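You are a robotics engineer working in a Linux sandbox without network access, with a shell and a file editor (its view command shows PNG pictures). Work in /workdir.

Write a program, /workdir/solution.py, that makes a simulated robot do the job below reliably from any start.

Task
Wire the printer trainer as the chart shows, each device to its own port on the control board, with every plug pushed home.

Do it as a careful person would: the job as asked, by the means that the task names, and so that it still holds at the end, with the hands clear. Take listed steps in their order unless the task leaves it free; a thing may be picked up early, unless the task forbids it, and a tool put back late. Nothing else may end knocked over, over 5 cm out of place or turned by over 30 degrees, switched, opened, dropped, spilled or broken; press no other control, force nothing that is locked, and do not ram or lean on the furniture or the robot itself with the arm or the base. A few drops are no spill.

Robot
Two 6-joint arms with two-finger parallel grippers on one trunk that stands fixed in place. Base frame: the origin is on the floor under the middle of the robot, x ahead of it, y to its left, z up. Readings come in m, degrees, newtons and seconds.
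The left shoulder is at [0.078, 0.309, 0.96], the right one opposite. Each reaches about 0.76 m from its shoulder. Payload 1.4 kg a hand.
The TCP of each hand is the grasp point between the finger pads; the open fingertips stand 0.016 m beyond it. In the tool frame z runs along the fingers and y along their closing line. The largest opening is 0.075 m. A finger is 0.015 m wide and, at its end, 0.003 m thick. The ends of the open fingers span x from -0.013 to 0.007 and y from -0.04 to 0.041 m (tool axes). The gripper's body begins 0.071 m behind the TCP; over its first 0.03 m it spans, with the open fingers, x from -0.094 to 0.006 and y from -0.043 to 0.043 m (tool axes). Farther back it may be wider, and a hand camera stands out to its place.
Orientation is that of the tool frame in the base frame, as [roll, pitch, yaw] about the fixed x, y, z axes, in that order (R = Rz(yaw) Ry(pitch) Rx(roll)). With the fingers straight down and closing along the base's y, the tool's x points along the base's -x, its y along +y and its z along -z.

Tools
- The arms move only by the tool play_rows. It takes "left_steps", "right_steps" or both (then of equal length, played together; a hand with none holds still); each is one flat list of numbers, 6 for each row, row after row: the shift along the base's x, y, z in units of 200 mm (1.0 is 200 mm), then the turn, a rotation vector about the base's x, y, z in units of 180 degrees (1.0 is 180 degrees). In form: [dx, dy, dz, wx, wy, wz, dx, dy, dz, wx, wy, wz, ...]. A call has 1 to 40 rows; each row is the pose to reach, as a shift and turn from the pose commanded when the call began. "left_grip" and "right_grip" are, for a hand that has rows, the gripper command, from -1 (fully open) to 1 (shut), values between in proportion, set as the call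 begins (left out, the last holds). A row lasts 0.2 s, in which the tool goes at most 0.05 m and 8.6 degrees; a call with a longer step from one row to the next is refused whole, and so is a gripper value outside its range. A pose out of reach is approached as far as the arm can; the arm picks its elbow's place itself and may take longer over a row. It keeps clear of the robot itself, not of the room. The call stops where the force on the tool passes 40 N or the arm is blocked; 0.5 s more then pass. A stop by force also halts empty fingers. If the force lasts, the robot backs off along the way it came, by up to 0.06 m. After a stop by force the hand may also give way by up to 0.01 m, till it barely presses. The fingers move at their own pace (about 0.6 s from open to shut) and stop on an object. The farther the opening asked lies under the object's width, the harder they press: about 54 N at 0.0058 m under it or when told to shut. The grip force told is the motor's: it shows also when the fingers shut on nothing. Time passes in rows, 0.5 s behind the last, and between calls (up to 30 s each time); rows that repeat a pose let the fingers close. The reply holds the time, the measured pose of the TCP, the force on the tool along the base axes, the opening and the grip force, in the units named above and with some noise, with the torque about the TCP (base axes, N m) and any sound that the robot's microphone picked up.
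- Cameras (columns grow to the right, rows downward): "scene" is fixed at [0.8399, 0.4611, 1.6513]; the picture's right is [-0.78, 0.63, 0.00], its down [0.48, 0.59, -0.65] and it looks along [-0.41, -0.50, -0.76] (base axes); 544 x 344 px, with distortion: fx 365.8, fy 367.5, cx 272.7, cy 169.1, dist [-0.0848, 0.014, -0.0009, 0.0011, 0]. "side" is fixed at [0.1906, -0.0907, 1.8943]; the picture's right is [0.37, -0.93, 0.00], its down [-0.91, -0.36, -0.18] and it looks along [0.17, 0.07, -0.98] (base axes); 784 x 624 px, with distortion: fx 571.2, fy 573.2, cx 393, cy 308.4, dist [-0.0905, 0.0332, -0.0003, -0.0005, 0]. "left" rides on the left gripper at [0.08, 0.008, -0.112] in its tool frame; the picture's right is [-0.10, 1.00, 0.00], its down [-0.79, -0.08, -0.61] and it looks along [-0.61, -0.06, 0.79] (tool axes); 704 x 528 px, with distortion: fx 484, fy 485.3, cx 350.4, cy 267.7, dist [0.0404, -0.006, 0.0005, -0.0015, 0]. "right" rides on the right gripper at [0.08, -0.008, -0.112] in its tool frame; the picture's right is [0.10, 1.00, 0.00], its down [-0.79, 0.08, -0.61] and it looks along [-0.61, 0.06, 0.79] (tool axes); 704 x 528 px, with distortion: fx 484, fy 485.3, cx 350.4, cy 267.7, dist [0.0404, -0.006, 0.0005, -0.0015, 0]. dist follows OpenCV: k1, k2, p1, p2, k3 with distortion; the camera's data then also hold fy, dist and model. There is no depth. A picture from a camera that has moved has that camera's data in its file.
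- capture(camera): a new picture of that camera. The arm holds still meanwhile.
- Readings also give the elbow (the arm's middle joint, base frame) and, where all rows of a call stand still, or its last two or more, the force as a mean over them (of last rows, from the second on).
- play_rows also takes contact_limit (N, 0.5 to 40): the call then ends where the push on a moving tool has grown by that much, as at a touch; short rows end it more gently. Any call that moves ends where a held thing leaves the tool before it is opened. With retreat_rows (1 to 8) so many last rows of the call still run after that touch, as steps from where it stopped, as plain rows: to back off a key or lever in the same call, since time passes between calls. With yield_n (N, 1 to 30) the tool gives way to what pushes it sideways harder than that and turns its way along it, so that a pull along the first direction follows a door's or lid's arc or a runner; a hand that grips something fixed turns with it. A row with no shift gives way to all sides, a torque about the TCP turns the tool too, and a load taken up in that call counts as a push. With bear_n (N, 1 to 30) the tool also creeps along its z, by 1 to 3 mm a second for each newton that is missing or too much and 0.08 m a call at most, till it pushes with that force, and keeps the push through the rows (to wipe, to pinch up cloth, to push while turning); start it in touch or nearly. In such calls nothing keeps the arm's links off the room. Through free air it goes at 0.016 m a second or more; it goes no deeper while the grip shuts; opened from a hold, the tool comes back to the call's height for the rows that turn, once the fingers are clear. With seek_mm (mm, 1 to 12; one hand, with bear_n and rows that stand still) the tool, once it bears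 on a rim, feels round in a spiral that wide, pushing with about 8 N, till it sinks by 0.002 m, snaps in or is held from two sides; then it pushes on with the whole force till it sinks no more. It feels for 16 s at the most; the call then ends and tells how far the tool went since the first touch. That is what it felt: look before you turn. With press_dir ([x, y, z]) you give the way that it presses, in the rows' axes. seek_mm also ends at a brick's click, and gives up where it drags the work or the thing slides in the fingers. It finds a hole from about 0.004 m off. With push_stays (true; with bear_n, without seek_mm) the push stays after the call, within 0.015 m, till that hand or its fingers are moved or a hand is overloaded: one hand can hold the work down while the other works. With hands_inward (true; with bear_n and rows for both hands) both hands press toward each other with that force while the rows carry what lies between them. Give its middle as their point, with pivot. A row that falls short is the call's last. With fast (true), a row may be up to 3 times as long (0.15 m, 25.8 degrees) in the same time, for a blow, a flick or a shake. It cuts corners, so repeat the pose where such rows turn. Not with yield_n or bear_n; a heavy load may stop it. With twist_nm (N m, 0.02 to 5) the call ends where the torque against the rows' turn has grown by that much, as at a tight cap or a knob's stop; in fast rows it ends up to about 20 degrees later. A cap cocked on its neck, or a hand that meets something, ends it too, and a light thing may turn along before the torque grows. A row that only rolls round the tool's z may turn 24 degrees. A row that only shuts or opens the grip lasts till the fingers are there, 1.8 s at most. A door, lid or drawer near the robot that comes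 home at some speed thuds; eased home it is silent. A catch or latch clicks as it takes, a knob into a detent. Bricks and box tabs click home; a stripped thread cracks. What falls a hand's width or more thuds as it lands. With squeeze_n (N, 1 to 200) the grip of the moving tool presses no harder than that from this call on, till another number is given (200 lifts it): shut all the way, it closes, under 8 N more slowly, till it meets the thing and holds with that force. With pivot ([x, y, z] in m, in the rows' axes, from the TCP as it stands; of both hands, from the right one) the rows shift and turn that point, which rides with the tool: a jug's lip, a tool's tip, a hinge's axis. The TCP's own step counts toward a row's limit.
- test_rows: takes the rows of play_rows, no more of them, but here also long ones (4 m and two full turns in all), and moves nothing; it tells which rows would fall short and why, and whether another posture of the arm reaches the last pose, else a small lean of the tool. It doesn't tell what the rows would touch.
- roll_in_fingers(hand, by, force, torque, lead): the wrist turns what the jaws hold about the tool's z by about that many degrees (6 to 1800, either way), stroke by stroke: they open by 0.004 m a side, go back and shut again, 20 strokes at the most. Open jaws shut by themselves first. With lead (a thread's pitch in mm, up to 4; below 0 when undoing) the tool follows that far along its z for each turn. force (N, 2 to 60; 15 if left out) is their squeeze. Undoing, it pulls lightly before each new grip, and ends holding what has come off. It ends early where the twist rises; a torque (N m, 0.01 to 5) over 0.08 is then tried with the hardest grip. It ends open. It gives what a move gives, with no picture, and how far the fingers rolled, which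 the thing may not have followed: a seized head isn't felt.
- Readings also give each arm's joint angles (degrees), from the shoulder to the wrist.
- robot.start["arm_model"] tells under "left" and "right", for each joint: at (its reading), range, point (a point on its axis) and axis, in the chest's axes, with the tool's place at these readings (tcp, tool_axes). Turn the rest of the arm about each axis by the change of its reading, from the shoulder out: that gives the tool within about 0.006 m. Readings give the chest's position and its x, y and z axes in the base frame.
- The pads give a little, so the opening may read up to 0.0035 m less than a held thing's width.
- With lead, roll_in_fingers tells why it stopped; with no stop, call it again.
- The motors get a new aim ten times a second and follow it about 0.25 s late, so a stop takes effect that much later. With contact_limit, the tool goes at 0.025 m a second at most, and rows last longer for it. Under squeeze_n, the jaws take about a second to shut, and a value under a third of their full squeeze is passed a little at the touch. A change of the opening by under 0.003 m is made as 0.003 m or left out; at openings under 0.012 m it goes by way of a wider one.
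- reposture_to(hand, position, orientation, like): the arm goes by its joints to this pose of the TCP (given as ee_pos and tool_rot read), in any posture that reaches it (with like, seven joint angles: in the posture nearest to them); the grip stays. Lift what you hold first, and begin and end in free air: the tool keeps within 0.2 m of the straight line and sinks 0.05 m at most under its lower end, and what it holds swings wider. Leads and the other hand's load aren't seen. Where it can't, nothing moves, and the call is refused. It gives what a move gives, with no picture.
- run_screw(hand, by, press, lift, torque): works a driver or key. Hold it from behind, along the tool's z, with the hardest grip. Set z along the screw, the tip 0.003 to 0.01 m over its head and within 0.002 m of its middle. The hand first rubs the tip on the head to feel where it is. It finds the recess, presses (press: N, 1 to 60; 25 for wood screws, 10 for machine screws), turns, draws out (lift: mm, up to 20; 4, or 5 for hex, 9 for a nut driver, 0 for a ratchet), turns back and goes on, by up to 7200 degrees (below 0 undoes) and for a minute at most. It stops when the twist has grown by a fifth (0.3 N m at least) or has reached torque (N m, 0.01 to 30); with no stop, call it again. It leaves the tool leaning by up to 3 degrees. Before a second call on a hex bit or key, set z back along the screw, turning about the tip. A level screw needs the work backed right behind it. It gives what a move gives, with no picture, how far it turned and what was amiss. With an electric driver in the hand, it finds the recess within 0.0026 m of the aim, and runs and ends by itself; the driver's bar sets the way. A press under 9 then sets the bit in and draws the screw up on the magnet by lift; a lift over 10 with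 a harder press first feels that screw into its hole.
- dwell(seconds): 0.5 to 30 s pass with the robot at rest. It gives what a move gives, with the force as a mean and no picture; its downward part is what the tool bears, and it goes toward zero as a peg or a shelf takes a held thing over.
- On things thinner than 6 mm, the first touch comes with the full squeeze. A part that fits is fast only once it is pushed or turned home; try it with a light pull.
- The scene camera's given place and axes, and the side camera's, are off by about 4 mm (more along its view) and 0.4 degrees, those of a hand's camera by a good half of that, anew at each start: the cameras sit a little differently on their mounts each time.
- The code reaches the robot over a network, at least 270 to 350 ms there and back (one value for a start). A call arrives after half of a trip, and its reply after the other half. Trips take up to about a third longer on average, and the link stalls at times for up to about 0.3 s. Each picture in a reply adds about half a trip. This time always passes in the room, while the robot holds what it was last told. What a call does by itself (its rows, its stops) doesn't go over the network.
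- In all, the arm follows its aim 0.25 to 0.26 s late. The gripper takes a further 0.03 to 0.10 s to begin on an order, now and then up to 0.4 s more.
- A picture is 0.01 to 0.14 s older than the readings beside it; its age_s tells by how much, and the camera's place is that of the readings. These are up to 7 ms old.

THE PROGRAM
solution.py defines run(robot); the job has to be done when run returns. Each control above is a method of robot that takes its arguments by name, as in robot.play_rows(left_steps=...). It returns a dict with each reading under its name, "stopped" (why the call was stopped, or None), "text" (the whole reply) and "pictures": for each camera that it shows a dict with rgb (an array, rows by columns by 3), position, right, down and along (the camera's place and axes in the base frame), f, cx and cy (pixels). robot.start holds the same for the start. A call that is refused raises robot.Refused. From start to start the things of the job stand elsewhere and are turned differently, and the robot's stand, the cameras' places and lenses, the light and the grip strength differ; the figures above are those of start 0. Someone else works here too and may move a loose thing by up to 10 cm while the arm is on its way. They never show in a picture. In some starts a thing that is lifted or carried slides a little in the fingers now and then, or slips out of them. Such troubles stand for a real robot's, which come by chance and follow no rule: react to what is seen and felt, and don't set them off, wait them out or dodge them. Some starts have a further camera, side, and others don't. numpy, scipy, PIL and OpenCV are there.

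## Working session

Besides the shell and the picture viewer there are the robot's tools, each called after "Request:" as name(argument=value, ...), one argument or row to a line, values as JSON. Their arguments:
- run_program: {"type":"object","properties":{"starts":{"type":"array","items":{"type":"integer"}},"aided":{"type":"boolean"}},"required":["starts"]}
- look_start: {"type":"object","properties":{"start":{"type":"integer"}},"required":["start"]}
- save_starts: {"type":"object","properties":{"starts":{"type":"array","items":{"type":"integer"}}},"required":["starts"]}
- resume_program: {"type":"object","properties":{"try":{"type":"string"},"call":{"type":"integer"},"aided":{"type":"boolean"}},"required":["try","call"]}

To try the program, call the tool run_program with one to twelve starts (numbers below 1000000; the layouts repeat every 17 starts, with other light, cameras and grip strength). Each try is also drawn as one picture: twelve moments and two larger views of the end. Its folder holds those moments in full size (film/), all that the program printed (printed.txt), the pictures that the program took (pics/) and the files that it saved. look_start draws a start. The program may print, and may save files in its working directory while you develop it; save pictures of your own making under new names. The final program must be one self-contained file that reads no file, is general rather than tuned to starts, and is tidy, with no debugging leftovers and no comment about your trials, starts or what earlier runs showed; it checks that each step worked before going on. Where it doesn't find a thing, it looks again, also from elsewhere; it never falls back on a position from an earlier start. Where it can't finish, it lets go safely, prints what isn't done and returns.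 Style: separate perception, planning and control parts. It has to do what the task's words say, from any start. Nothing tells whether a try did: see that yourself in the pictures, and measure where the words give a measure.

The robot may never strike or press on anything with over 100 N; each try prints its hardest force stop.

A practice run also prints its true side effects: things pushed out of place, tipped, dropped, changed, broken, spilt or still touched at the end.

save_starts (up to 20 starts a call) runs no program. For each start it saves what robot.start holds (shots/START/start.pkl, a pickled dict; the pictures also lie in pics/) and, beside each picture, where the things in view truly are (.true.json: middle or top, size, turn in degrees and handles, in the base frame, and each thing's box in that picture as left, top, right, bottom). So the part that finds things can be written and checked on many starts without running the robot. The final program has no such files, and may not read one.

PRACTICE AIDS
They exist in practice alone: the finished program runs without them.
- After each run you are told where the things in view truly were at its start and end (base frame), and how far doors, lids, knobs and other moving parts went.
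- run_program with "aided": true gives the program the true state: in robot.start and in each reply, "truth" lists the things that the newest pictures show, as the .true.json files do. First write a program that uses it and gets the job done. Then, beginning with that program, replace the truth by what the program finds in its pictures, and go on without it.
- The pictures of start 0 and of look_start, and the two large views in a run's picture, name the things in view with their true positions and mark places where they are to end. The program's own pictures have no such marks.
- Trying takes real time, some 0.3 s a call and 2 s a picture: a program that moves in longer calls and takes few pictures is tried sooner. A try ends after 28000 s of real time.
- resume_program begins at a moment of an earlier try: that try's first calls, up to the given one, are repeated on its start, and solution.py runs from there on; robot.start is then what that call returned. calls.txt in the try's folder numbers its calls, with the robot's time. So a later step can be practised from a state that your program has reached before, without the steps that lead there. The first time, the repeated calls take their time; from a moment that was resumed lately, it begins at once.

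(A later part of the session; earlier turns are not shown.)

```bash
cd /workdir; cat src/b_views.py
```

```text
# ==================================================================================== PERCEPTION
# ---------------------------------------------------------------------------------------- pictures

class View:
    """A picture, rid of its distortion, and the pose of its camera (x right, y down, z along)."""

    def __init__(self, picture):
        self.lens = np.array([[picture['f'], 0, picture['cx']],
                              [0, picture.get('fy', picture['f']), picture['cy']], [0, 0, 1.0]])
        source = cv2.initUndistortRectifyMap(self.lens, np.array(picture.get('dist', np.zeros(5)), float), None,
                                             self.lens, picture['rgb'].shape[1::-1], cv2.CV_32FC1)
        self.rgb = cv2.remap(picture['rgb'], *source, cv2.INTER_CUBIC, borderMode=cv2.BORDER_REPLICATE)
        self.pose = pose(picture['position'], squared_up(np.c_[picture['right'], picture['down'], picture['along']]))
        self.clear = np.ones(self.rgb.shape[:2], bool)  # not hidden by the hand

    def project(self, points, camera=None):
        camera = self.pose if camera is None else camera
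        return self.pixels((points - camera[:3, 3]) @ camera[:3, :3])

    def pixels(self, local):
        return local[..., :2] / np.maximum(local[..., 2:], 1e-3) * np.diag(self.lens)[:2] + self.lens[:2, 2]

    def rays(self, pixels):
        flat = (pixels - self.lens[:2, 2]) / np.diag(self.lens)[:2]
        return unit(np.c_[flat, np.ones(len(flat))] @ self.pose[:3, :3].T)

    def at_height(self, pixels, height):
        rays = self.rays(pixels)
        return self.pose[:3, 3] + rays * ((height - self.pose[2, 3]) / np.minimum(rays[:, 2], -1e-3))[:, None]

    def outline(self, solids, camera=None, margin=0):
        """Mask of convex solids, each given by its corners."""
        mask = np.zeros(self.clear.shape, np.uint8)
        for solid in solids:
            pixels = np.clip(self.project(solid.reshape(-1, 3), camera), -5000, 5000)
            cv2.fillConvexPoly(mask, cv2.convexHull(np.round(pixels).astype(np.int32)), 1)
        return cv2.dilate(mask, np.ones((2 * margin + 1,) * 2, np.uint8)) > 0

    def mask_hand(self, mount, gap):
        fingers = [finger_sections(gap, side) for side in (-1, 1)]
        self.clear = ~self.outline([f[i:i + 2] for f in fingers for i in range(len(f) - 1)], mount, 7)
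        self.clear[410:] = self.clear[:4] = self.clear[:, :6] = self.clear[:, -6:] = False


def packed(image):
    """Values from 0 to 1 as bytes, to save room."""
    return (np.clip(image, 0, 1) * 254 + 0.5).astype(np.uint8)


def sample(image, pixels, outside=0.0):
    """A mask, a packed image or one of floats, read between its pixels for an array (..., 2) of places."""
    flat, full = pixels.reshape(-1, 2).astype(np.float32), 254 if image.dtype == np.uint8 else 1
    rows = np.resize(flat, (len(flat) // 1024 + 1, 1024, 2))
    values = cv2.remap(image.view(np.uint8) if image.dtype == bool else image, rows, None, cv2.INTER_LINEAR,
                       borderValue=(outside * full,) * 4)
    values = values.reshape((-1,) + image.shape[2:])[:len(flat)] / np.float32(full)
    return values.reshape(pixels.shape[:-1] + image.shape[2:])


def blurred(image, sigma):
    return cv2.GaussianBlur(image.astype(np.float32), (0, 0), sigma)


# ---------------------------------------------------------------------------------------- trainer

def greenness(view):
    red, green, blue = np.moveaxis(blurred(view.rgb, 0.6), -1, 0) + 3
    return ramp(green / red, 1.25, 1.6) * ramp(green / blue, 1.1, 1.3)


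def find_trainer(views):
    """Rough pose of the trainer in the base frame, by its green board; None if no picture shows it."""
    step = 4 * MM
    xs, ys = np.arange(0.1, 0.85, step), np.arange(-0.65, 0.65, step)
    plane = grid(xs, ys, [TABLE_HEIGHT + BOARD[1, 2]])
    green = sum(sample(packed(greenness(v) * v.clear), v.project(plane)) for v in views).reshape(len(xs), len(ys))
    green = np.minimum(green, 1).astype(np.float32)
    around = np.arange(-48, 49) * step
    best, place = 0.0, None
    for yaw in np.arange(-30, 31, 2) * DEG:
        local = abs(grid(around, around, [0]) @ about(2, yaw))[:, :2]
        inside = (local < (BOARD[1] - BOARD[0])[:2] / 2).all(1).reshape(len(around), -1).astype(np.float32)
        cover = blurred(cv2.filter2D(green, -1, inside / inside.sum(), borderType=cv2.BORDER_CONSTANT), 2)
        if cover.max() > best:
            i, j = np.unravel_index(cover.argmax(), cover.shape)
            best, place = cover.max(), pose([xs[i], ys[j], TABLE_HEIGHT], about(2, yaw))
    return place @ pose([-BOARD[:, 0].mean(), 0, 0]) if best > 0.3 else None


class TrainerEdges:
    """Points on the level edges of the plate, the board and the sockets, with their bright sides."""

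    def __init__(self, scene):
        rows = [self.rectangle(np.r_[part[:, :2].mean(0), part[1, 2]], (part[1] - part[0])[:2] / 2, count, 4 * MM, *kind)
                for part, count, kind in ((PLATE, 40, (-1, 0)), (BOARD, 30, (1, -1)))]
        for socket in scene.sockets:
            if not socket.filled:
                rows.append(self.rectangle(socket.mouth, socket.hole(), 4, 1.2 * MM, 1, 0))
            if socket.mouth[0] < BOARD[1, 0]:
                rows.append(self.rectangle(socket.mouth, socket.shell(), 4, 2 * MM, -1, 1))
                rows.append(self.rectangle(np.r_[socket.mouth[:2], BOARD[1, 2]], socket.shell(), 4, 2 * MM, -1, -1))
        rows = np.vstack(rows)
        self.relief = scene.relief()
        self.points, self.bright, self.facing = rows[:, :3], rows[:, 3:6], rows[:, 6]

    @staticmethod
    def rectangle(middle, half, count, margin, outward, facing):
        """facing: +1 or -1 if the edge shows only from its bright or its dark side, else 0."""
        axes = np.eye(3)
        return [np.r_[middle + side * half[a] * axes[a] + t * axes[1 - a], side * outward * axes[a], facing]
                for a in (0, 1) for side in (-1, 1)
                for t in np.linspace(margin - half[1 - a], half[1 - a] - margin, count)]

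    def seen(self, view, camera):
        """Indices, pixels and picture normals of the points that the camera should see."""
        pixels = view.project(self.points, camera)
        along = view.project(self.points + np.cross(UP, self.bright) * MM, camera) - pixels
        across = view.project(self.points + self.bright * MM, camera) - pixels
        normals = unit(np.c_[-along[:, 1], along[:, 0]])
        normals *= np.sign((normals * across).sum(1))[:, None]
        sight = camera[:3, 3] - self.points
        shown = ((sample(view.clear, pixels) > 0.99) & (sight @ camera[:3, 2] < -0.03)
                 & (self.facing * (sight * self.bright).sum(1) >= 0))
        line = self.points[:, None] + unit(sight)[:, None] * np.arange(15, 70, 4)[:, None] * MM
        shown &= self.relief.clearance(line).min(1) > 0
        return np.flatnonzero(shown), pixels[shown], normals[shown]

    def search(self, view, camera):
        """Wide search for the camera's pose: shifts of the picture at several rolls and distances."""
        reach = 45
        layers = np.pad(edge_layers(view), [[0], [reach + 1], [reach + 1]])
        best, found = -1, camera
        for roll, ahead in grid(np.arange(-9, 9.1, 1.5) * DEG, [-0.018, 0, 0.018]):
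            trial = camera @ pose([0, 0, ahead], about(2, roll))
            _, pixels, normals = self.seen(view, trial)
            votes = np.zeros((2 * reach + 1,) * 2, np.float32)
            for (u, v), k in zip(np.round(pixels / 2).astype(int) + 1, layer_of(normals)):
                votes += layers[k, v:v + 2 * reach + 1, u:u + 2 * reach + 1]
            if votes.max() > best:
                v, u = np.array(np.unravel_index(votes.argmax(), votes.shape)) - reach
                best, found = votes.max(), trial @ pose(turn=rotation(np.array([v, -u, 0]) * 1.74 / view.lens[0, 0]))
        return found

    def scatter(self, view, camera, spread):
        """Near search for the camera's pose: the best of many that are drawn round it, and then round the best."""
        index, pixels, normals = self.seen(view, camera)
        slope = np.array([view.project(self.points[index], c) - pixels for c in nudged(camera, np.eye(6) * 1e-6)]) / 1e-6
        layers, root = edge_layers(view), np.linalg.cholesky(spread).T
        random, steps = np.random.default_rng(0), np.zeros((30, 6))
        for width in (1, 0.35, 0.15):
            steps = np.r_[steps, np.repeat(steps, 100, 0) + width * random.standard_normal((3000, 6))]
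            u, v = np.clip((pixels + np.tensordot(steps @ root, slope, 1)) / 2 + 0.5, 0, np.array(layers.shape[:0:-1]) - 1).astype(int).T
            scores = layers[layer_of(normals)[:, None], v, u].sum(0) - 0.5 * (steps ** 2).sum(1)
            steps = steps[np.argsort(-scores)[:30]]
        return nudged(camera, steps[0] @ root)

    def fit(self, view, camera, expected, spread, reaches):
        """Draws the camera's pose onto the edges.  Gives the pose, its information and the share matched."""
        soft, plain = np.log(blurred(view.rgb[..., 0], 0.7) + 12), blurred(view.rgb[..., 0], 0.6) / 100
        weight, information, share = inv(spread), np.zeros((6, 6)), 0.0
        for reach in reaches:
            index, pixels, normals = self.seen(view, camera)
            if len(index) < 12:
                return expected, np.zeros((6, 6)), 0.0
            pixels, found = rising_edges(soft if reach > 2 else plain, pixels, normals, reach)
            points, pixels, normals = self.points[index[found]], pixels[found], normals[found]
            for _ in range(4):
                misses = np.array([((view.project(points, c) - pixels) * normals).sum(1)
                                   for c in nudged(camera, np.eye(7, 6, -1) * 1e-6)])
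                slope = (misses[1:] - misses[0]) / 1e-6
                trust = 1 / (1 + (misses[0] / (0.2 * reach)) ** 2)
                information = (slope * trust) @ slope.T
                pull = slope @ (trust * misses[0]) + weight @ offset(camera, expected)
                camera = nudged(camera, -np.linalg.solve(information + weight, pull))
            share = (abs(misses[0]) < 0.7).sum() / len(index)
        return camera, information, share


def edge_layers(view):
    """How clearly the picture steps from dark to bright, at half size, for sixteen directions."""
    image = cv2.pyrDown(np.log(blurred(view.rgb[..., 0], 0.7) + 12))
    gx, gy = cv2.Sobel(image, cv2.CV_32F, 1, 0) / 8, cv2.Sobel(image, cv2.CV_32F, 0, 1) / 8
    size = np.hypot(gx, gy) + 1e-6
    strength = ramp(size, 0, 0.12) * view.clear[::2, ::2]
    layers = [strength * ramp((gx * np.cos(angle) + gy * np.sin(angle)) / size, 0.8, 1) for angle in np.arange(16) * np.pi / 8]
    return np.array([blurred(cv2.dilate(layer.astype(np.float32), np.ones((3, 3))), 1) for layer in layers])


def layer_of(normals):
    return np.round(bearing(normals) * 8 / np.pi).astype(int) % 16


def rising_edges(image, pixels, normals, reach):
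    """The strongest step from dark to bright along each normal, and whether there is one."""
    steps = np.arange(-reach - 1, reach + 1.01, 0.5)
    line = pixels[:, None] + steps[:, None] * normals[:, None]
    along = np.c_[-normals[:, 1], normals[:, 0]][:, None]
    profile = np.mean([sample(image, line + k * along, np.nan) for k in (-1, 0, 1)], 0)
    rise = np.nan_to_num(profile[:, 2:] - profile[:, :-2])
    peak = (rise[:, 1:-1] >= rise[:, :-2]) & (rise[:, 1:-1] > rise[:, 2:])
    score = peak * np.minimum(rise[:, 1:-1], 0.3) * (1 - 0.5 * abs(steps[2:-2]) / reach)
    best = score.argmax(1)
    before, top, after = (rise[np.arange(len(best)), best + k] for k in (0, 1, 2))
    shift = steps[best + 2] + 0.25 * (before - after) / np.minimum(before - 2 * top + after, -1e-9)
    return pixels + np.clip(shift, -reach, reach)[:, None] * normals, score.max(1) > 0.03


class Calibration:
    """Where an arm truly is, learnt from its camera's pictures of the trainer (a Kalman filter).

    The state holds each joint's offset, sag and play, the camera's mount and the trainer's place.
    """

    def __init__(self, kinematics, trainer, mount):
        self.kinematics, self.trainer, self.nominal_mount = kinematics, trainer, mount
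        self.state = np.r_[np.zeros(6), 0, 0.05, -0.1, 0.55, 0.4, 0, 0.2, 0.07, 0.02, 0.1, 0.1, 0.1, np.zeros(10)] * DEG
        self.spread = np.diag(np.r_[np.array([1.5, 1.5, 1.5, 2.5, 3, 3, 0.01, 0.1, 0.15, 0.4, 0.4, 0.1] + [0.1] * 6) * DEG,
                                    [2 * MM] * 3, [0.25 * DEG] * 3, 12 * MM, 12 * MM, 4 * MM, 2 * DEG] ** 2)
        self.pictures = 0

    def errors(self, q, driven, state):
        return state[..., :6] + state[..., 6:12] * self.kinematics.weight_torque(q) - state[..., 12:18] * driven

    def place(self, state=None):
        """The trainer's pose in the base frame."""
        state = self.state if state is None else state
        return nudged(self.trainer, np.insert(state[..., 24:], [3, 3], 0, -1))

    def mount(self, state=None):
        state = self.state if state is None else state
        return self.nominal_mount @ nudged(np.eye(4), state[..., 18:24])

    def tool(self, q, driven=0, state=None):
        """True tool poses for joint readings; driven tells which way each motor presses (-1 to 1)."""
        state = self.state if state is None else state
        return inv(self.place(state)) @ self.kinematics.forward(q + self.errors(q, driven, state))

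    def posture(self, tool, driven=0, margin=4 * DEG):
        """Joint readings that give these true tool poses; NaN where they are out of reach."""
        q = self.kinematics.inverse(self.place() @ tool)
        q = q - self.errors(np.nan_to_num(q), driven, self.state)
        low, high = self.kinematics.limits
        within = ((q > low + margin) & (q < high - margin)).all(-1) & (q[..., 2] > 25 * DEG)
        return np.where(within[..., None], q, np.nan)

    def update(self, view, q, driven, edges):
        """Sets the view's pose, from the trainer's edges as far as they show, and learns from it."""
        def predict(state):
            states = state + np.eye(29, 28, -1) * 1e-6
            cameras = self.tool(q, driven, states) @ self.mount(states)
            return cameras[0], offset(cameras[1:], cameras[0]).T / 1e-6

        expected, slope = predict(self.state)
        noise = slope[:, :6] @ slope[:, :6].T * (0.07 * DEG) ** 2
        spread = slope @ self.spread @ slope.T + noise
        view.pose = expected
        if self.pictures < 3:
            camera, information, share = edges.fit(view, edges.search(view, expected), expected, spread, (8, 6, 4, 3, 2, 2))
        else:
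            camera, information, share = edges.fit(view, expected, expected, spread, (7, 4, 3, 2, 2))
        step = offset(camera, expected)
        view.share, view.step = share, step
        if share < (0.5 if self.pictures < 4 else 0.35) or step @ inv(spread) @ step > 60:
            return False
        before, predicted = self.state, expected
        for _ in range(3):
            total = slope @ self.spread @ slope.T + noise + inv(information + np.eye(6))
            gain = self.spread @ slope.T @ inv(total)
            self.state = before + gain @ (offset(camera, predicted) + slope @ (self.state - before))
            predicted, slope = predict(self.state)
        self.spread = self.spread - gain @ total @ gain.T
        self.pictures += 1
        view.pose = camera
        return True
```

```bash
cd /workdir; cat src/c_plugs.py
```

```text
# ---------------------------------------------------------------------------------------- colours

def plate_white(view):
    """Colour of the blank plate in this picture; None if too little of it shows."""
    blank = np.r_[grid(np.arange(-120, 0, 10), [-185, -170, -160, 160, 190], [12]),
                  grid([-24, -14], np.arange(-190, 191, 10), [12])] * MM
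    pixels = view.project(blank)
    pixels = pixels[sample(view.clear, pixels) > 0.99]
    if len(pixels) < 12:
        return None
    colours = sample(view.rgb.astype(np.float32), pixels)
    return np.median(colours[colours[:, 0] >= np.median(colours[:, 0])], 0)


def colour_maps(view, white):
    """How far each pixel has the colour of each lead, or of a plug's nose (packed)."""
    rgb = blurred(view.rgb, 0.7) / white.astype(np.float32)
    value = rgb.max(-1)
    around = cv2.blur(cv2.morphologyEx(value, cv2.MORPH_CLOSE, np.ones((61, 61), np.uint8)), (15, 15))
    red, green, blue = np.moveaxis(np.log(blurred(rgb, 0.6) + 0.03), -1, 0)
    tint = np.maximum(np.maximum(abs(red - green), abs(green - blue)), abs(red - blue))
    maps = {'black': ramp(value / np.clip(around, 0.42, 0.72), 0.75, 0.45) * ramp(tint, 0.5, 0.25),
            'red': ramp(red - green, 0.25, 0.8) * ramp(blue - green, 0.35, 0.2) * ramp(green - blue, 0.7, 0.4),
            'yellow': ramp(green - blue, 0.3, 1.0) * ramp(red - green, 0.6, 0.4) * ramp(red - green, -0.2, -0.05),
            'blue': ramp(blue - red, 0.25, 0.8) * ramp(blue - green, 0.05, 0.25)}
    ground = cv2.medianBlur(np.clip(value[::2, ::2] * 128, 0, 255).astype(np.uint8), 41) / np.float32(128)
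    ground = np.clip(cv2.resize(ground, value.shape[::-1]), 0.45, 0.8)
    maps['nose'] = (0.5 * ramp(value / ground, 0.6, 0.9) + 0.5 * ramp(value / ground, 1.0, 1.3)) * ramp(tint, 0.5, 0.3)
    return {kind: packed(share) for kind, share in maps.items()}


class Evidence:
    """What a picture says for and against leads (-1 to 1), given the things that hide or resemble them."""

    def __init__(self, view, white, scene):
        self.view, self.white, self.eye = view, white, view.pose[:3, 3]
        self.colours = colour_maps(view, white)
        shading = blurred(view.rgb, 0.7) / white.astype(np.float32)
        self.shading, self.shade = packed(shading / 1.5), packed(np.sqrt(blurred(shading.max(-1), 1.2)) / 1.5)
        self.cover = packed(np.ones(view.clear.shape))  # distance of the nearest standing thing
        beyond, on_plate = self.grounds(scene)
        self.alike = {colour: beyond.copy() for colour in COLOURS} | {'nose': beyond | on_plate}
        for solid, colour in scene.solids()[2:]:
            depths = (solid - self.eye) @ view.pose[:3, 2]
            if depths.min() > 0.01:
                mask = view.outline([solid], margin=3)
                self.cover[mask] = np.minimum(self.cover[mask], packed(depths.mean()))
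                self.alike[colour or 'nose'] |= mask
        self.layers = {}

    def grounds(self, scene):
        """Masks of the pixels that show the chart or something off the table, and of those on the plate."""
        rows, columns = np.mgrid[2:self.cover.shape[0]:4, 2:self.cover.shape[1]:4]
        pixels = np.c_[columns.ravel(), rows.ravel()]

        def on(box, margin=0.0):
            return within(self.view.at_height(pixels, box[1, 2]), box, margin)

        beyond = ~on(TABLE, 3 * MM)
        if scene.chart is not None:
            eye, rays = carry(inv(scene.chart), [self.eye])[0], self.view.rays(pixels) @ scene.chart[:3, :3]
            reach = -eye[0] / rays[:, 0]
            hits = eye[1:] + reach[:, None] * rays[:, 1:] - [0, CHART_SIZE[1] / 2]
            beyond |= (reach > 0) & (abs(hits) < CHART_SIZE / 2 + 5 * MM).all(1)
        return [cv2.resize(mask.reshape(rows.shape).astype(np.uint8), self.cover.shape[::-1]) > 0
                for mask in (beyond, on(PLATE) & ~on(BOARD))]

    def without(self, plugs):
        """The evidence that is left when these plugs are accounted for."""
        rest = copy.copy(self)
        solids = [np.r_[plug.solid(), carry(plug.frame, corners(*BOOT_BOX))] for plug in plugs if self.shows(plug.middle())]
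        taken = self.view.outline(solids, margin=2)
        rest.alike, rest.layers = {colour: mask | taken for colour, mask in self.alike.items()}, {}
        return rest

    def votes(self, colour):
        return np.minimum(self.colours[colour] / np.float32(127) - 1, 1 - np.float32(0.85) * self.alike[colour]) * self.view.clear

    def clutter(self):
        """Where any lead shows, with a rim round it."""
        if 'clutter' not in self.layers:
            votes = np.max([self.votes(colour) for colour in COLOURS], 0)
            self.layers['clutter'] = cv2.dilate(packed(ramp(votes, 0.2, 0.8)), np.ones((7, 7), np.uint8))
        return self.layers['clutter']

    def steps(self, colour):
        """The shading, with how far an edge at each pixel counts for a plug of the colour."""
        if ('steps', colour) not in self.layers:
            self.layers['steps', colour] = np.dstack([self.shading, packed(self.view.clear * (1 - 0.6 * self.alike[colour]))])
        return self.layers['steps', colour]

    def read(self, colour, local):
        """Votes for the colour, a nose and a boot at points of the camera's frame; none is against a hidden point."""
        if colour not in self.layers:
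            votes = blurred(np.dstack([self.votes(kind) for kind in (colour, 'nose', 'black')]), 2)
            self.layers[colour] = np.dstack([packed(votes / 2 + 0.5), self.cover])
        values = sample(self.layers[colour], self.view.pixels(local), 0.5)
        return np.maximum(2 * values[..., :-1] - 1, np.where(local[..., 2:] > values[..., -1:], 0, -1))

    def local(self, points):
        return (points - self.eye) @ self.view.pose[:3, :3]

    def shows(self, points):
        return sample(self.view.clear, self.view.project(points)) > 0.5


def climb(score, spread, rounds=10, count=160, start=None):
    """The step that scores best, found by drawing ever closer round the best of random steps."""
    generator = np.random.default_rng(0)
    best = middle = np.zeros(len(spread)) if start is None else start
    scatter = np.diag(np.square(spread))
    for _ in range(rounds):
        steps = np.r_[[best, middle], generator.multivariate_normal(middle, scatter, count, method='cholesky')]
        scores = score(steps)
        elite = steps[np.argsort(-scores)[:count // 8]]
        scatter = 0.25 * scatter + 0.75 * (elite - middle).T @ (elite - middle) / len(elite)
        best, middle = elite[0], elite.mean(0)
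    return best, scores.max()


# ---------------------------------------------------------------------------------------- chart

def find_chart(sights):
    """The chart's frame by its three coloured bars; None if they do not show."""
    along = np.linspace(*CHART_BAR_ENDS + [3 * MM, -3 * MM], 12)
    ys = np.r_[along, CHART_BAR_ENDS + [-12 * MM, 12 * MM]]
    weights = np.r_[np.ones(12), -2, -2] / 12

    def score(places, blur):
        frames, total = chart_frame(places), 0
        for colour, height in CHART_BARS.items():
            points = carry(frames, grid([0], ys, [height]))
            votes = sum(sample(cv2.GaussianBlur(s.colours[colour] * s.view.clear, (0, 0), blur), s.view.project(points)) for s in sights)
            total = total + np.sqrt(np.maximum(votes @ weights, 0))
        return total

    seeds = grid(np.arange(0.1, 0.34, 5 * MM), np.arange(-0.16, 0.161, 0.02), np.arange(-24, 25, 3) * DEG)
    start = seeds[score(seeds, 3).argmax()]
    place, value = climb(lambda places: score(places, 1.5), [4 * MM, 12 * MM, 2 * DEG], 6, start=start)
    return chart_frame(place) if value > 0.8 else None


# ---------------------------------------------------------------------------------------- plugs

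def blocked(points, eyes, box):
    """Whether a box stands between points (n, m, 3) and their eyes (n, 3)."""
    inverse = 1 / (eyes[:, None] - points + np.float32(1e-9))
    one, other = (box[0] - points) * inverse, (box[1] - points) * inverse
    enter, leave = np.minimum(one, other), np.maximum(one, other)
    enter = np.maximum(np.maximum(enter[..., 0], enter[..., 1]), enter[..., 2])
    return np.minimum(np.minimum(leave[..., 0], leave[..., 1]), leave[..., 2]) > np.maximum(enter, 0)


class Block:
    """A rounded box with sample points on the three faces and nine edges that show from its upper corner."""
    CORNERS = np.array([[1, 1], [1, -1], [-1, 1]])  # the inner edge and the two of the outline

    def __init__(self, box, radius, count, hiders):
        self.middle, self.half, self.radius = box.mean(0), (box[1] - box[0]) / 2, radius
        self.hiders = [hider.astype(np.float32) for hider in hiders]
        cells = (np.arange(count) * 2 + 1) / count - 1
        self.faces = np.concatenate([np.roll(grid([1], cells, cells), a, 1) for a in range(3)]) * self.half
        self.areas = 4 * self.half.prod() / self.half / count ** 2
        edges = np.array([[np.roll(grid(np.linspace(-0.8, 0.8, 5), [i], [j]), a, 1) for i, j in self.CORNERS] for a in range(3)])
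        self.edges = edges * (self.half - radius)
        self.borders = (edges == 1).all(2)

    def turned(self, points, eyes):
        """The points mirrored to the side of each eye, and which of them nothing hides."""
        points = (self.middle + np.sign(eyes - self.middle)[:, None] * points).astype(np.float32)
        return points, ~np.any([blocked(points, eyes, hider) for hider in self.hiders], 0)

    def patches(self, eyes):
        """Points on the faces, with the area that each stands for as seen from the eye."""
        points, shown = self.turned(self.faces, eyes)
        sight = eyes - self.middle
        slant = np.maximum(abs(sight) - self.half, 0) / norm(sight, axis=1, keepdims=True)
        return points, shown * np.repeat(slant * self.areas, len(self.faces) // 3, 1)

    def outlines(self, eyes):
        """Points on the edges (eyes, direction, corner, along, 3), and which of them show."""
        sight = abs(eyes - self.middle)
        bulge = np.zeros((len(eyes), 3, 3, 1, 3))
        for a in range(3):
            others = [(a + 1) % 3, (a + 2) % 3]
            bulge[:, a, :, 0][..., others] = unit(sight[:, others[::-1]])[:, None] * self.CORNERS
            bulge[:, a, 0, 0, others] = np.sqrt(0.5)
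        points, shown = self.turned((self.edges + self.radius * bulge).reshape(len(eyes), -1, 3), eyes)
        facing = ((sight > self.half)[:, None, None] & self.borders).any(-1)
        return points.reshape(-1, 3, 3, 5, 3), shown.reshape(-1, 3, 3, 5) & facing[..., None]


class PlugModel:
    """Scores poses of a plug against pictures."""
    TRAIL = (np.outer([22, 25.5, 30, 36], [0, 0, -1]) * MM).astype(np.float32)  # boot and first stretch of cable
    TRAIL_AREAS = np.array([35, 30, 30, 20]) * MM ** 2
    FULL_AREA, FULL_LENGTH = 450 * MM ** 2, 100 * MM

    def __init__(self, colour):
        self.colour = colour
        body, nose = body_box(colour), nose_box(colour)
        self.body, self.nose = Block(body, 1.1 * MM, 4, [nose, BOOT_BOX]), Block(nose, 0.5 * MM, 3, [body])
        self.corners = np.r_[corners(*body), corners(*nose)]

    def areas(self, sight, local, eyes, distance):
        """Votes of the faces less their unevenness, weighted by the room that they take up in the picture."""
        total = 0
        for kind, block in enumerate((self.body, self.nose)):
            points, areas = block.patches(eyes)
            points = carry(local, points)
            shade = 1.5 * sample(sight.shade, sight.view.pixels(points)).reshape(len(eyes), 3, -1)
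            weights = areas.reshape(shade.shape) + 1e-12
            uneven = abs(shade - np.average(shade, 2, weights)[..., None]).reshape(areas.shape)
            total = total + ((sight.read(self.colour, points)[..., kind] - ramp(uneven, 0.01, 0.1)) * areas).sum(1)
        trail = np.broadcast_to(self.TRAIL, (len(eyes), 4, 3))
        areas = self.TRAIL_AREAS * ~blocked(trail, eyes, self.nose.hiders[0]) * norm(unit(eyes)[:, :2], axis=1)[:, None]
        total = total + (sight.read(self.colour, carry(local, trail))[..., ::2].max(-1) * areas).sum(1)
        return total * (distance / norm(eyes - self.body.middle, axis=1)) ** 2 / self.FULL_AREA

    def edges(self, sight, local, eyes, masked):
        """Steps of brightness or colour across the edges."""
        total = 0
        for block in (self.body, self.nose):
            points, shown = block.outlines(eyes)
            if block is self.nose:
                shown &= points[..., 2] > 0.9 * MM
            pixels = sight.view.pixels(carry(local, points.reshape(len(eyes), -1, 3))).reshape(-1, 3, 3, 5, 2)
            along = pixels[..., -1, :] - pixels[..., 0, :]
            across = unit(along)[..., None, ::-1] * np.float32([1, -1])
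            one, other = (sample(sight.steps(self.colour), pixels + side * across) for side in (1, -1))
            step = norm(((one - other)[..., :3] * shown[..., None]).sum(-2), axis=-1) / np.maximum(shown.sum(-1), 1)
            weight = (shown * np.minimum(one[..., 3], other[..., 3]) if masked else shown).mean(-1)
            # An inner edge that falls together with the outline must not count twice.
            apart = abs(((pixels[:, :, 1:, 2] - pixels[:, :, :1, 2]) * across[:, :, :1, 0]).sum(-1))
            weight[:, :, 0] *= ramp(np.where(weight[:, :, 1:] > 0, apart, 9).min(-1), 2, 5)
            length = norm(along, axis=-1) * norm(eyes, axis=1)[:, None, None] / sight.view.lens[0, 0] / 0.7
            total = total + (np.log1p(75 * step) / 3.3 * weight * length).sum((1, 2))
        return total / self.FULL_LENGTH

    def score(self, frames, sights, around, edges=1.0, masked=True):
        """Sum over the pictures, each good for about one, of poses near a point."""
        total = 0
        for sight in sights:
            local = (inv(sight.view.pose) @ frames).astype(np.float32)
            eyes = -(local[:, None, :3, 3] @ local[:, :3, :3])[:, 0]
            total = total + self.areas(sight, local, eyes, norm(sight.eye - around))
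            if edges:
                total = total + edges * self.edges(sight, local, eyes, masked)
        return total / (1 + edges)


MODELS = {colour: PlugModel(colour) for colour in COLOURS}
PLUG_TURNS = np.concatenate([plug_turn(*grid(np.arange(count) / count * 2 * np.pi, [dip * DEG], np.arange(4) * np.pi / 4).T)
                             for dip, count in ((-65, 6), (-40, 12), (-18, 16), (0, 20), (18, 16), (40, 12), (62, 8), (85, 3))])


def resting(frames, model, relief):
    """Log prior of poses: a plug does not sink into things, and mostly lies flat on them."""
    heights = relief.clearance(carry(frames, model.corners))
    lowest, second_face = heights.min(1), np.sort(heights[:, :8], 1)[:, 3]
    return (-0.3 * ramp(-lowest, 0.5 * MM, 8 * MM) - 0.1 * ramp(lowest, 0.5 * MM, 6 * MM)
            - 0.05 * ramp(lowest, 0, 40 * MM) - 0.1 * ramp(second_face, 1 * MM, 6 * MM))


def refine_plug(colour, frame, sights, relief, spread=(2 * MM, 9 * DEG), rounds=8):
    """The plug that fits best near a pose."""
    model, back = MODELS[colour], pose([0, 0, BODY_LENGTH / 2])
    middle = frame @ inv(back)

    def score(steps):
        frames = nudged(middle, steps) @ back
        return model.score(frames, sights, middle[:3, 3]) + resting(frames, model, relief)

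    step, value = climb(score, np.repeat(spread, 3), rounds, 120)
    return Plug(colour, nudged(middle, step) @ back, value)


def realign_plug(plug, sight):
    """The plug shifted over the table to where this picture shows it; its quality is that in this picture."""
    def score(steps):
        frames = shifted(plug.frame, np.c_[steps, np.zeros(len(steps))])
        return MODELS[plug.colour].score(frames, [sight], plug.middle()) - 0.06 * np.log1p((norm(steps, axis=1) / (5 * MM)) ** 2)

    seeds = grid(*[np.arange(-36, 37, 3) * MM] * 2)
    step, value = climb(score, [2 * MM] * 2, 4, start=seeds[score(seeds).argmax()])
    return Plug(plug.colour, shifted(plug.frame, [*step, 0]), value)


def fit_plug(colour, middle, sights, relief):
    """The plug that fits best with its body about a point, however it is turned."""
    model, back = MODELS[colour], pose([0, 0, BODY_LENGTH / 2])
    middles = pose(middle, PLUG_TURNS)
    scores = model.score(middles @ back, sights, middle, edges=0)
    middles = np.repeat(middles[np.argsort(-scores)[:150]], 8, 0)
    frames = nudged(middles, np.random.default_rng(0).normal(0, np.repeat([2.5 * MM, 6 * DEG], 3), (1200, 6))) @ back
    scores = model.score(frames, sights, middle, edges=0) + resting(frames, model, relief)
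    fits = []
    for _ in range(4):
        best = frames[scores.argmax()]
        fits.append(refine_plug(colour, best, sights, relief, (1.5 * MM, 10 * DEG), 4))
        scores = np.where(frames[:, :3, 2] @ best[:3, 2] > 0.8, -9, scores)
    best = max(fits, key=lambda plug: plug.quality).frame
    return max((refine_plug(colour, best @ pose(turn=about(2, roll)), sights, relief, (1.2 * MM, 8 * DEG), 6)
                for roll in (0, np.pi / 3, -np.pi / 3)), key=lambda plug: plug.quality)


def blob_votes(sight, colour, points):
    """Whether a patch of the colour, as thick as a plug's body, shows at each point."""
    thickness = [cv2.distanceTransform(((sight.colours[colour] > packed(level)) & sight.view.clear).astype(np.uint8), cv2.DIST_L2, 3)
                 for level in (0.55, 0.15)]
    local = sight.local(points)
    pixels = sight.view.pixels(local)
    values = sample(np.dstack(thickness + [sight.alike[colour], sight.cover / np.float32(254)]), pixels)
    radii = values[:, :2] * local[:, 2:] / sight.view.lens[0, 0]
    votes = ((2 * ramp(radii, 1.5 * MM, 6 * MM) - 1) * (radii < 16 * MM) - [0, 0.25]).max(1)
    return np.clip(votes, np.where(local[:, 2] > values[:, 3], 0, -1), 1 - 0.8 * values[:, 2]) * sample(sight.view.clear, pixels)


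def showing_best(sights, point):
    """The few pictures that show a point from nearest."""
    return sorted((sight for sight in sights if sight.shows(point)), key=lambda sight: norm(sight.eye - point))[:5]


def find_plugs(colour, sights, points, relief, most):
    """Loose plugs of a colour with their bodies near some of the points, the surest first."""
    prior = -0.25 * ramp(relief.clearance(points), 7 * MM, 30 * MM)
    plugs, votes = [], sum(blob_votes(sight, colour, points) for sight in sights)
    for _ in range(most + 3):
        best = (votes + prior).argmax()
        if (votes + prior)[best] < 0.6 or len(plugs) == most:
            break
        showing = showing_best(sights, points[best])
        plug = fit_plug(colour, points[best], showing, relief)
        plug.total = (votes + prior)[best]; plug.views = len(showing)
        prior[norm(points - points[best], axis=1) < 10 * MM] = -9
        if plug.quality > 0.5 * len(showing) ** 0.8:
            plugs.append(plug)
            prior[norm(points - plug.middle(), axis=1) < 10 * MM] = -9
            sights = [sight.without([plug]) for sight in sights]
            votes = sum(blob_votes(sight, colour, points) for sight in sights)
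    return plugs


def resting_places(relief, low, high, height):
    """Points between two corners of the table, up to a height over what is below them."""
    step = 4 * MM
    low, high = np.maximum(low[:2], TABLE[0, :2]), np.minimum(high[:2], TABLE[1, :2])
    ground, heights = grid(np.arange(low[0], high[0], step), np.arange(low[1], high[1], step), [0]), np.arange(6 * MM, 0.1, step)
    below, above = np.nonzero((heights + relief.clearance(ground)[:, None] > 4 * MM)
                              & (heights + relief.clearance(ground, 20 * MM)[:, None] < height))
    return ground[below] + np.outer(heights[above], UP)


SEEMING = 3.5 * MM  # blur makes a held plug look this much farther away than it is


def fit_hold(hold, sight, spread, depth_spread, gap=None):
    """How a plug sits in the fingers, given how it is expected to; also the quality of the fit.

    One picture tells little of the distance: gap(frames) is how far the plug would be from what it has touched.
    """
    model, tool, spread = MODELS[hold.colour], sight.view.tool, np.array(spread)
    tip = carry(tool, [hold.tip()])[0]
    ray = unit(carry(tool, [hold.middle])[0] - sight.eye)

    def score(steps):
        frames = tool @ hold.frame(steps)
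        depth = (carry(frames, [[0, 0, NOSE_LENGTH]])[:, 0] - tip) @ ray
        doubt = ((steps / spread) ** 2).sum(1) + (depth / depth_spread) ** 2
        if gap is not None:
            doubt += np.log1p((gap(frames) / (0.7 * MM)) ** 2) * 6
        return model.score(shifted(frames, SEEMING * ray), [sight], tip, 2.5, masked=False) - doubt / 80

    seeds = np.random.default_rng(0).normal(0, spread, (3000, 4))
    scores, fits = score(seeds), []
    for _ in range(4):
        start = seeds[scores.argmax()]
        fits.append(climb(score, np.minimum(spread, [2 * MM, 0.5 * MM, 2 * MM, 5 * DEG]), 8, 100, start))
        scores[abs(seeds[:, 3] - start[3]) < spread[3] / 3] = -9
    step, quality = max(fits, key=lambda fit: fit[1])
    return hold.moved(step), quality


def follow_hold(hold, sight, gap=None):
    """How a plug sits in the fingers now, and the fit's quality.  It stays gauged unless it has slid."""
    fresh, quality = fit_hold(hold, sight, [7 * MM, 0.7 * MM, 7 * MM, 28 * DEG], (4 if gap is None else 10) * MM, gap)
    across = hold.angle > 40 * DEG  # across the line of sight, very different angles look alike
    if gap is None and (hold.gauged or across):
        kept, kept_quality = fit_hold(hold, sight, [2.5 * MM, 0.7 * MM, 2.5 * MM, 3 * DEG], 0.7 * MM)
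        if kept_quality > quality - (0.25 if across else 0.07):
            return replace(kept, gauged=hold.gauged and norm(kept.tip() - hold.tip()) < 3 * MM), kept_quality
    return replace(fresh, gauged=gap is not None), quality


def seated_quality(socket, sights):
    """How well the pictures show a plug in a socket, on average; None if none shows the socket."""
    frame = seated(socket)
    showing = showing_best(sights, plug_middle(frame))
    return MODELS[socket.colour].score(frame[None], showing, plug_middle(frame))[0] / len(showing) if showing else None
```

```bash
cd /workdir; cat src/d_cables.py; cat src/f_control.py
```

```text
# ---------------------------------------------------------------------------------------- cables

class Trail:
    """The likely courses of a cable from a plug's tail, followed step by step through the pictures."""
    STEP = 8 * MM

    def __init__(self, frame, colour, sights, relief, length, width=300):
        generator = np.random.default_rng(0)
        self.points, self.ways = [plug_tail(frame)[None]], [-frame[None, :3, 2]]
        self.scores, self.parents = [np.zeros(1)], [np.zeros(1, int)]
        for _ in range(round(length / self.STEP)):
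            parents = np.resize(np.arange(len(self.points[-1])), 14 * width)
            bends = generator.normal(0, 0.22, (len(parents), 3))
            before = self.ways[-1][parents]
            ways = unit(before + np.cross(bends, before))
            both = self.points[-1][parents, None] + ways[:, None] * [[self.STEP / 2], [self.STEP]]
            votes = np.array([sight.read(colour, sight.local(both))[..., 0].mean(1) for sight in sights])
            height = relief.clearance(both[:, 1])
            scores = (self.scores[-1][parents] + (0.25 * votes + 0.5 * np.minimum(votes, 0)).sum(0)
                      - 3 * (1 - (ways * before).sum(1)) - ramp(height, 0, -6 * MM) - 0.04 * ramp(height, 4 * MM, 10 * MM))
            order = np.argsort(-scores)
            cells = np.c_[np.round(both[order, 1] / (3 * MM)), np.round(ways[order] * 2)] @ 512.0 ** np.arange(6)
            kept = order[np.sort(np.unique(cells, return_index=True)[1])[:width]]
            for history, new in zip((self.points, self.ways, self.scores, self.parents), (both[:, 1], ways, scores, parents)):
                history.append(new[kept])

    def course(self, step=-1, index=0):
        points = []
        for i in range(step % len(self.points), -1, -1):
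            points.append(self.points[i][index])
            index = self.parents[i][index]
        return np.array(points[::-1])

    def joined(self, other):
        """The best course of a lead's length that runs from this plug to the other: its score and points."""
        best, course, count = -np.inf, None, round(CABLE_LENGTH / self.STEP)
        for i in range(2, len(self.points), 3):
            for j in range(max(count - i - 3, 0), min(count - i + 4, len(other.points))):
                apart = cdist(self.points[i], other.points[j], 'sqeuclidean') / (5 * MM) ** 2
                scores = (self.scores[i][:, None] + other.scores[j] - apart - 4 * (1 + self.ways[i] @ other.ways[j].T)
                          - 0.5 * (i + j - count) ** 2)
                if scores.max() > best:
                    a, b = np.unravel_index(scores.argmax(), scores.shape)
                    best, course = scores.max(), np.r_[self.course(i, a), other.course(j, b)[-2::-1]]
        return best, course


def crowding(sights, points):
    """How surely a cable or plug is at each point (0 to 1): all the pictures that show the point must agree."""
    worst, count = np.ones(points.shape[:-1]), np.zeros(points.shape[:-1])
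    for sight in sights:
        pixels = sight.view.project(points)
        shown = sample(sight.view.clear, pixels) > 0.5
        worst = np.minimum(worst, np.where(shown, sample(sight.clutter(), pixels), 1))
        count += shown
    return worst * np.minimum(count, 2) ** 2 / 4


def abreast(plug, other):
    """Whether two plugs lie side by side on the table, as the ends of an untouched lead do."""
    apart = other.middle() - plug.middle()
    return (20 * MM < norm(apart) < 60 * MM and abs(apart @ plug.frame[:3, 2]) < 20 * MM
            and plug.frame[:3, 2] @ other.frame[:3, 2] > 0.85 and max(plug.middle()[2], other.middle()[2]) < 14 * MM)


def mate_odds(socket, plugs, before, sights, relief):
    """Log odds of each loose plug being the other end of the lead in the socket.

    It should lie near, have moved since before, and have a cable that runs to the socket and to no other plug.
    """
    root = Trail(seated(socket), socket.colour, sights, relief, 0.25)
    trails = [Trail(plug.frame, plug.colour, sights, relief, 0.25) for plug in plugs]
    odds = []
    for plug, trail in zip(plugs, trails):
        link = root.joined(trail)[0]
        rival = max([trail.joined(other)[0] for other in trails if other is not trail], default=0)
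        paired = max(ramp(rival, 0, 12), any(abreast(plug, other) for other in plugs))
        moved = min([norm(plug.solid().mean(0) - other.solid().mean(0)) for other in before], default=1)
        span = norm(plug.middle() - socket.mouth)
        plug.why = (max(link, -99), paired, moved * 1e3, span * 1e3)
        odds.append(8 * ramp(link, -8, 8) - 5 * paired + 6 * ramp(moved, 4 * MM, 20 * MM) - 2 * ramp(span, 0.16, 0.26) - 3)
    return np.array(odds)


# ======================================================================================= CONTROL

STIFFNESS = np.array([80, 80, 80, 10, 10, 10.0])  # N m / rad
GEAR_SAG = np.array([0.05, 0.05, 0.03, 0.45, 0.45, 0.45]) * DEG  # per N m; the readings do not show it
FRICTION_LAG = np.array([0.35, 1.55, 0.9, 0.75, 0.95, 0.87]) * DEG
WRIST_LEVER, WRIST_RATE = 0.22, 190.0  # m from the fingertips; N / m there
FULL_OPENING = 75 * MM


class Arm:
    """One arm, moved along joint paths with its friction and softness allowed for."""

    def __init__(self, robot, hand):
        self.robot, self.hand = robot, hand
        self.kinematics = Kinematics(robot.start, hand)
        self.heard = ''
        self.read(robot.start)
        self.command, self.adrift = self.q.copy(), True  # adrift: the robot's own command may differ from it
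        self.lag = np.array([-FRICTION_LAG, FRICTION_LAG])
        self.blank = View(robot.start['pictures'][hand])
        self.mount = inv(self.kinematics.forward(self.q)) @ self.blank.pose
        self.blank.mask_hand(self.mount, LOOKING_GAP)
        self.calibration = None
        self.whites = []
        self.correction = np.zeros(6)

    def read(self, reply):
        turn = Rotation.from_euler('xyz', reply[self.hand + '_tool_rot'], degrees=True).as_matrix()
        joints = self.kinematics.posture(reply[self.hand + '_joint angles'])
        solved = self.kinematics.inverse(pose(reply[self.hand + '_ee_pos'], turn))
        self.q = (joints + solved) / 2 if abs(solved - joints).max() < 0.3 * DEG else joints
        self.gap = reply[self.hand + '_finger_gap']
        self.force = np.array(reply[self.hand + '_ft_force'])
        self.heard += str(reply.get('heard', ''))

    def driven(self):
        return np.clip((self.command - self.q) / (0.6 * FRICTION_LAG), -1, 1)

    def sagged(self):
        """The joints' readings less what the gears give under the hand's push."""
        lead = self.command - self.q
        return self.q - GEAR_SAG * STIFFNESS * (lead - np.clip(lead, *self.lag))

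    def tool(self):
        return nudged(self.calibration.tool(self.sagged(), self.driven()), self.correction)

    def posture(self, tool):
        q = self.calibration.posture(nudged(tool, -self.correction), margin=0)
        if np.isnan(q).any():
            raise Setback('a pose is out of reach')
        return q

    def capture(self):
        reply = self.robot.capture(camera=self.hand)
        self.heard += str(reply.get('heard', ''))
        view = View(reply['pictures'][self.hand])
        self.q = self.kinematics.inverse(view.pose @ inv(self.mount))
        return view

    def look(self, scene, hold=None):
        """Takes a picture, learns from it where the hand truly is, and gives its evidence."""
        view, mount = self.capture(), self.calibration.mount()
        view.mask_hand(mount, self.gap)
        clear = view.clear
        if hold is not None:
            view.clear = clear & ~view.outline([Plug(hold.colour, hold.frame()).solid()], mount, 10)
        view.registered = self.calibration.update(view, self.sagged(), self.driven(), TrainerEdges(scene))
        view.clear, view.tool = clear, view.pose @ inv(self.calibration.mount())
        self.correction = offset(view.tool, self.calibration.tool(self.sagged(), self.driven()))
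        white = plate_white(view) if view.registered else None
        if white is not None:
            self.whites.append(white)
        return Evidence(view, np.median(self.whites, 0) if self.whites else np.percentile(view.rgb, 95, (0, 1)), scene)

    def play(self, commands, opening=None, hold=0, **options):
        """Sends joint commands as rows."""
        low, high = self.kinematics.limits
        rows = [self.command]
        for goal in np.clip(np.reshape(commands, (-1, 6)), low + 0.3 * DEG, high - 0.3 * DEG):
            step = offset(*self.kinematics.forward(np.array([goal, rows[-1]])))
            count = 1 + int(max(norm(step[:3]) / 0.046, norm(step[3:]) / 0.14, abs(goal - rows[-1]).max() / 0.2))
            rows += list(np.linspace(rows[-1], goal, count + 1)[1:])
        rows = np.array(rows[1:] + rows[-1:] * hold)
        if opening is not None:
            options[self.hand + '_grip'] = float(np.clip(1 - 2 * opening / FULL_OPENING, -1, 1))
        for part in np.array_split(rows, (len(rows) - 1) // 40 + 1):
            steps = offset(self.kinematics.forward(part), self.kinematics.forward(self.command))
            options[self.hand + '_steps'] = (steps / np.repeat([0.2, np.pi], 3)).ravel().tolist()
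            reply = self.robot.play_rows(**options)
            self.read(reply)
            self.command = part[-1]
            if reply['stopped'] or any('out of reach' in key for key in reply):
                self.command, self.adrift = self.q.copy(), True
                raise Setback(f'the {self.hand} arm was stopped')

    def with_lag(self, path):
        """Commands that lead each joint by its friction, and the way each joint ends up moving."""
        commands, at, way = [], self.q, np.zeros(6)
        for q in path:
            moves = abs(q - at) > 0.12 * DEG
            way, at = np.where(moves, np.sign(q - at), way), np.where(moves, q, at)
            commands.append(at + np.where(way > 0, self.lag[1], self.lag[0]) * abs(way))
        return np.array(commands), way

    def follow(self, path, hold=2, **options):
        """Moves along joint postures through free air, and notes the lag that each joint showed."""
        start = self.q
        commands, way = self.with_lag(path)
        self.play(commands, hold=hold, **options)
        lag = self.command - self.q
        if hold and abs(lag).max() > 7 * DEG:
            self.command, self.adrift = self.q.copy(), True
            self.restate()
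            raise Setback(f'the {self.hand} arm is held back')
        if self.adrift:
            return self.restate()
        for j in np.flatnonzero((hold > 0) & (way != 0) & (abs(self.q - start) > 0.4 * DEG)):
            self.lag[int(way[j] > 0), j] = way[j] * np.clip(way[j] * lag[j], 0.4 * FRICTION_LAG[j], 1.8 * FRICTION_LAG[j])

    def restate(self):
        """Gives the robot the command as a pose, where rows only ever tell changes."""
        tool = self.kinematics.forward(self.command)
        try:
            self.read(self.robot.reposture_to(
                hand=self.hand, position=tool[:3, 3].tolist(), like=self.kinematics.readings(self.command).tolist(),
                orientation=Rotation.from_matrix(tool[:3, :3]).as_euler('xyz', degrees=True).tolist()))
            self.adrift = False
        except self.robot.Refused:
            pass  # it is tried again after the next move

    def travel(self, relief, goal, height, **options):
        """Moves over everything to a posture or a tool pose; friction alone can stop a move, so it tries twice."""
        self.correction = np.zeros(6)
        goal, room = goal if goal.ndim == 1 else self.posture(goal), Room(self.calibration, relief)
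        with suppress(Setback):
            return self.follow(plan_path(room, self.q, goal, height, self.gap), **options)
        self.follow(plan_path(room, self.q, goal, height, self.gap), **options)

    def line(self, goal, step=8 * MM, **options):
        """Moves the tool straight to a pose, by this much a row."""
        start = self.tool()
        change = offset(goal, start)
        count = 1 + int(max(norm(change[:3]) / step, norm(change[3:]) / (6 * step)))
        self.follow(self.posture(nudged(start, np.outer(np.arange(1, count + 1) / count, change))), **options)

    def rise(self, by, step=8 * MM, **options):
        """Lifts the hand straight up, however it has to tilt for that."""
        count = 1 + int(by / step)
        start = (self.kinematics.forward(self.q) @ pose(PINCH))[:3, 3]
        places = start + np.outer(np.arange(1, count + 1) / count, by * UP)
        self.follow(bent(self.kinematics, np.tile(self.q, (count, 1)), places), **options)

    def relax(self):
        """Takes the lead out of the command, so that no joint creeps on."""
        self.play(self.q + 0.3 * np.clip(self.command - self.q, -FRICTION_LAG, FRICTION_LAG))

    def landing(self, point, place):
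        """Turns of the shoulder and the two wrist joints that bring a point of the tool to a place."""
        q = self.q.copy()
        for _ in range(3):
            at = carry(nudged(self.calibration.tool(q, self.driven()), self.correction), [point])[0]
            q[[1, 3, 4]] += np.linalg.solve(self.kinematics.jacobian(q, point)[:3, [1, 3, 4]], place - at)
        return q - self.q

    def line_up(self, point, place, tolerance, tries):
        """Trims the wrist until a dip of the shoulder alone lands a point of the tool on a place.

        The big joints stick and jump by millimetres; the wrist's short levers make finer steps.
        """
        for _ in range(tries):
            change = self.landing(point, place) * [0, 0, 0, 1, 1, 0]
            change *= abs(change) * WRIST_LEVER > tolerance
            if not change.any():
                break
            way, goal = np.sign(change), self.q + change
            lead = np.where(way > 0, self.lag[1], self.lag[0]) * abs(way)
            rest = np.where(way != 0, goal + 0.4 * lead, self.command)
            self.play([np.where(way != 0, goal + lead, rest)] * 4 + [rest])
            for j in np.flatnonzero(way):
                self.lag[int(way[j] > 0), j] += 0.6 * np.clip(goal[j] - self.q[j], -0.3 * DEG, 0.3 * DEG)

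    def lower(self, point, place, tolerance, tries, dips=1, beyond=0.0):
        """Brings a point of the tool exactly down on a place a few millimetres below it."""
        self.line_up(point, place, tolerance, tries)
        command = self.command.copy()
        command[1] = self.q[1] + self.lag[1, 1]
        for _ in range(dips):
            dip = self.landing(point, place)[1] + beyond
            if dip < 0.15 * DEG:
                break
            command[1] += dip
            self.play(np.linspace(self.command, command, 4)[1:], hold=2)

    def leads(self, q, point, forces):
        """How far the command must lead postures for a point of the tool to push with these forces."""
        forces = np.asarray(forces) @ self.calibration.place()[:3, :3].T
        return (forces[..., None, :] @ self.kinematics.jacobian(q, point)[..., :3, :])[..., 0, :] * (1 / STIFFNESS + GEAR_SAG)

    def shove(self, tools, point, forces):
        """Moves through tool poses while a point of the tool pushes with a force, or one for each."""
        postures, sag = self.posture(tools), self.q - self.sagged()
        self.play(self.with_lag(postures + sag)[0] - sag + self.leads(postures, point, forces), hold=2)

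    def sink(self, by):
        """Aims straight down by this much; tells whether something bore the hand well short of that."""
        tools = shifted(np.tile(self.tool(), (6, 1, 1)), np.outer(np.arange(1, 7) / 6, -by * UP))
        self.shove(tools, PINCH, 0 * UP)
        return self.tool()[2, 3] - tools[-1, 2, 3] > 6 * MM

    def unload(self):
        """Stops pushing."""
        with suppress(Setback):
            self.play(self.q)

    def jaws(self, opening, squeeze=200, hold=3):
        self.play([], opening=opening, hold=hold, squeeze_n=squeeze)

    def press(self, q, point, forces):
        """Makes a point of the tool push with one force after the other, from where it was at posture q."""
        self.play(q + self.leads(q, point, forces) + np.eye(6)[1] * self.lag[1, 1], hold=1)

    def hears(self, sound):
        """Whether the sound has been heard since it was last asked for."""
        heard, self.heard = sound in self.heard, self.heard.replace(sound, '')
        return heard
```

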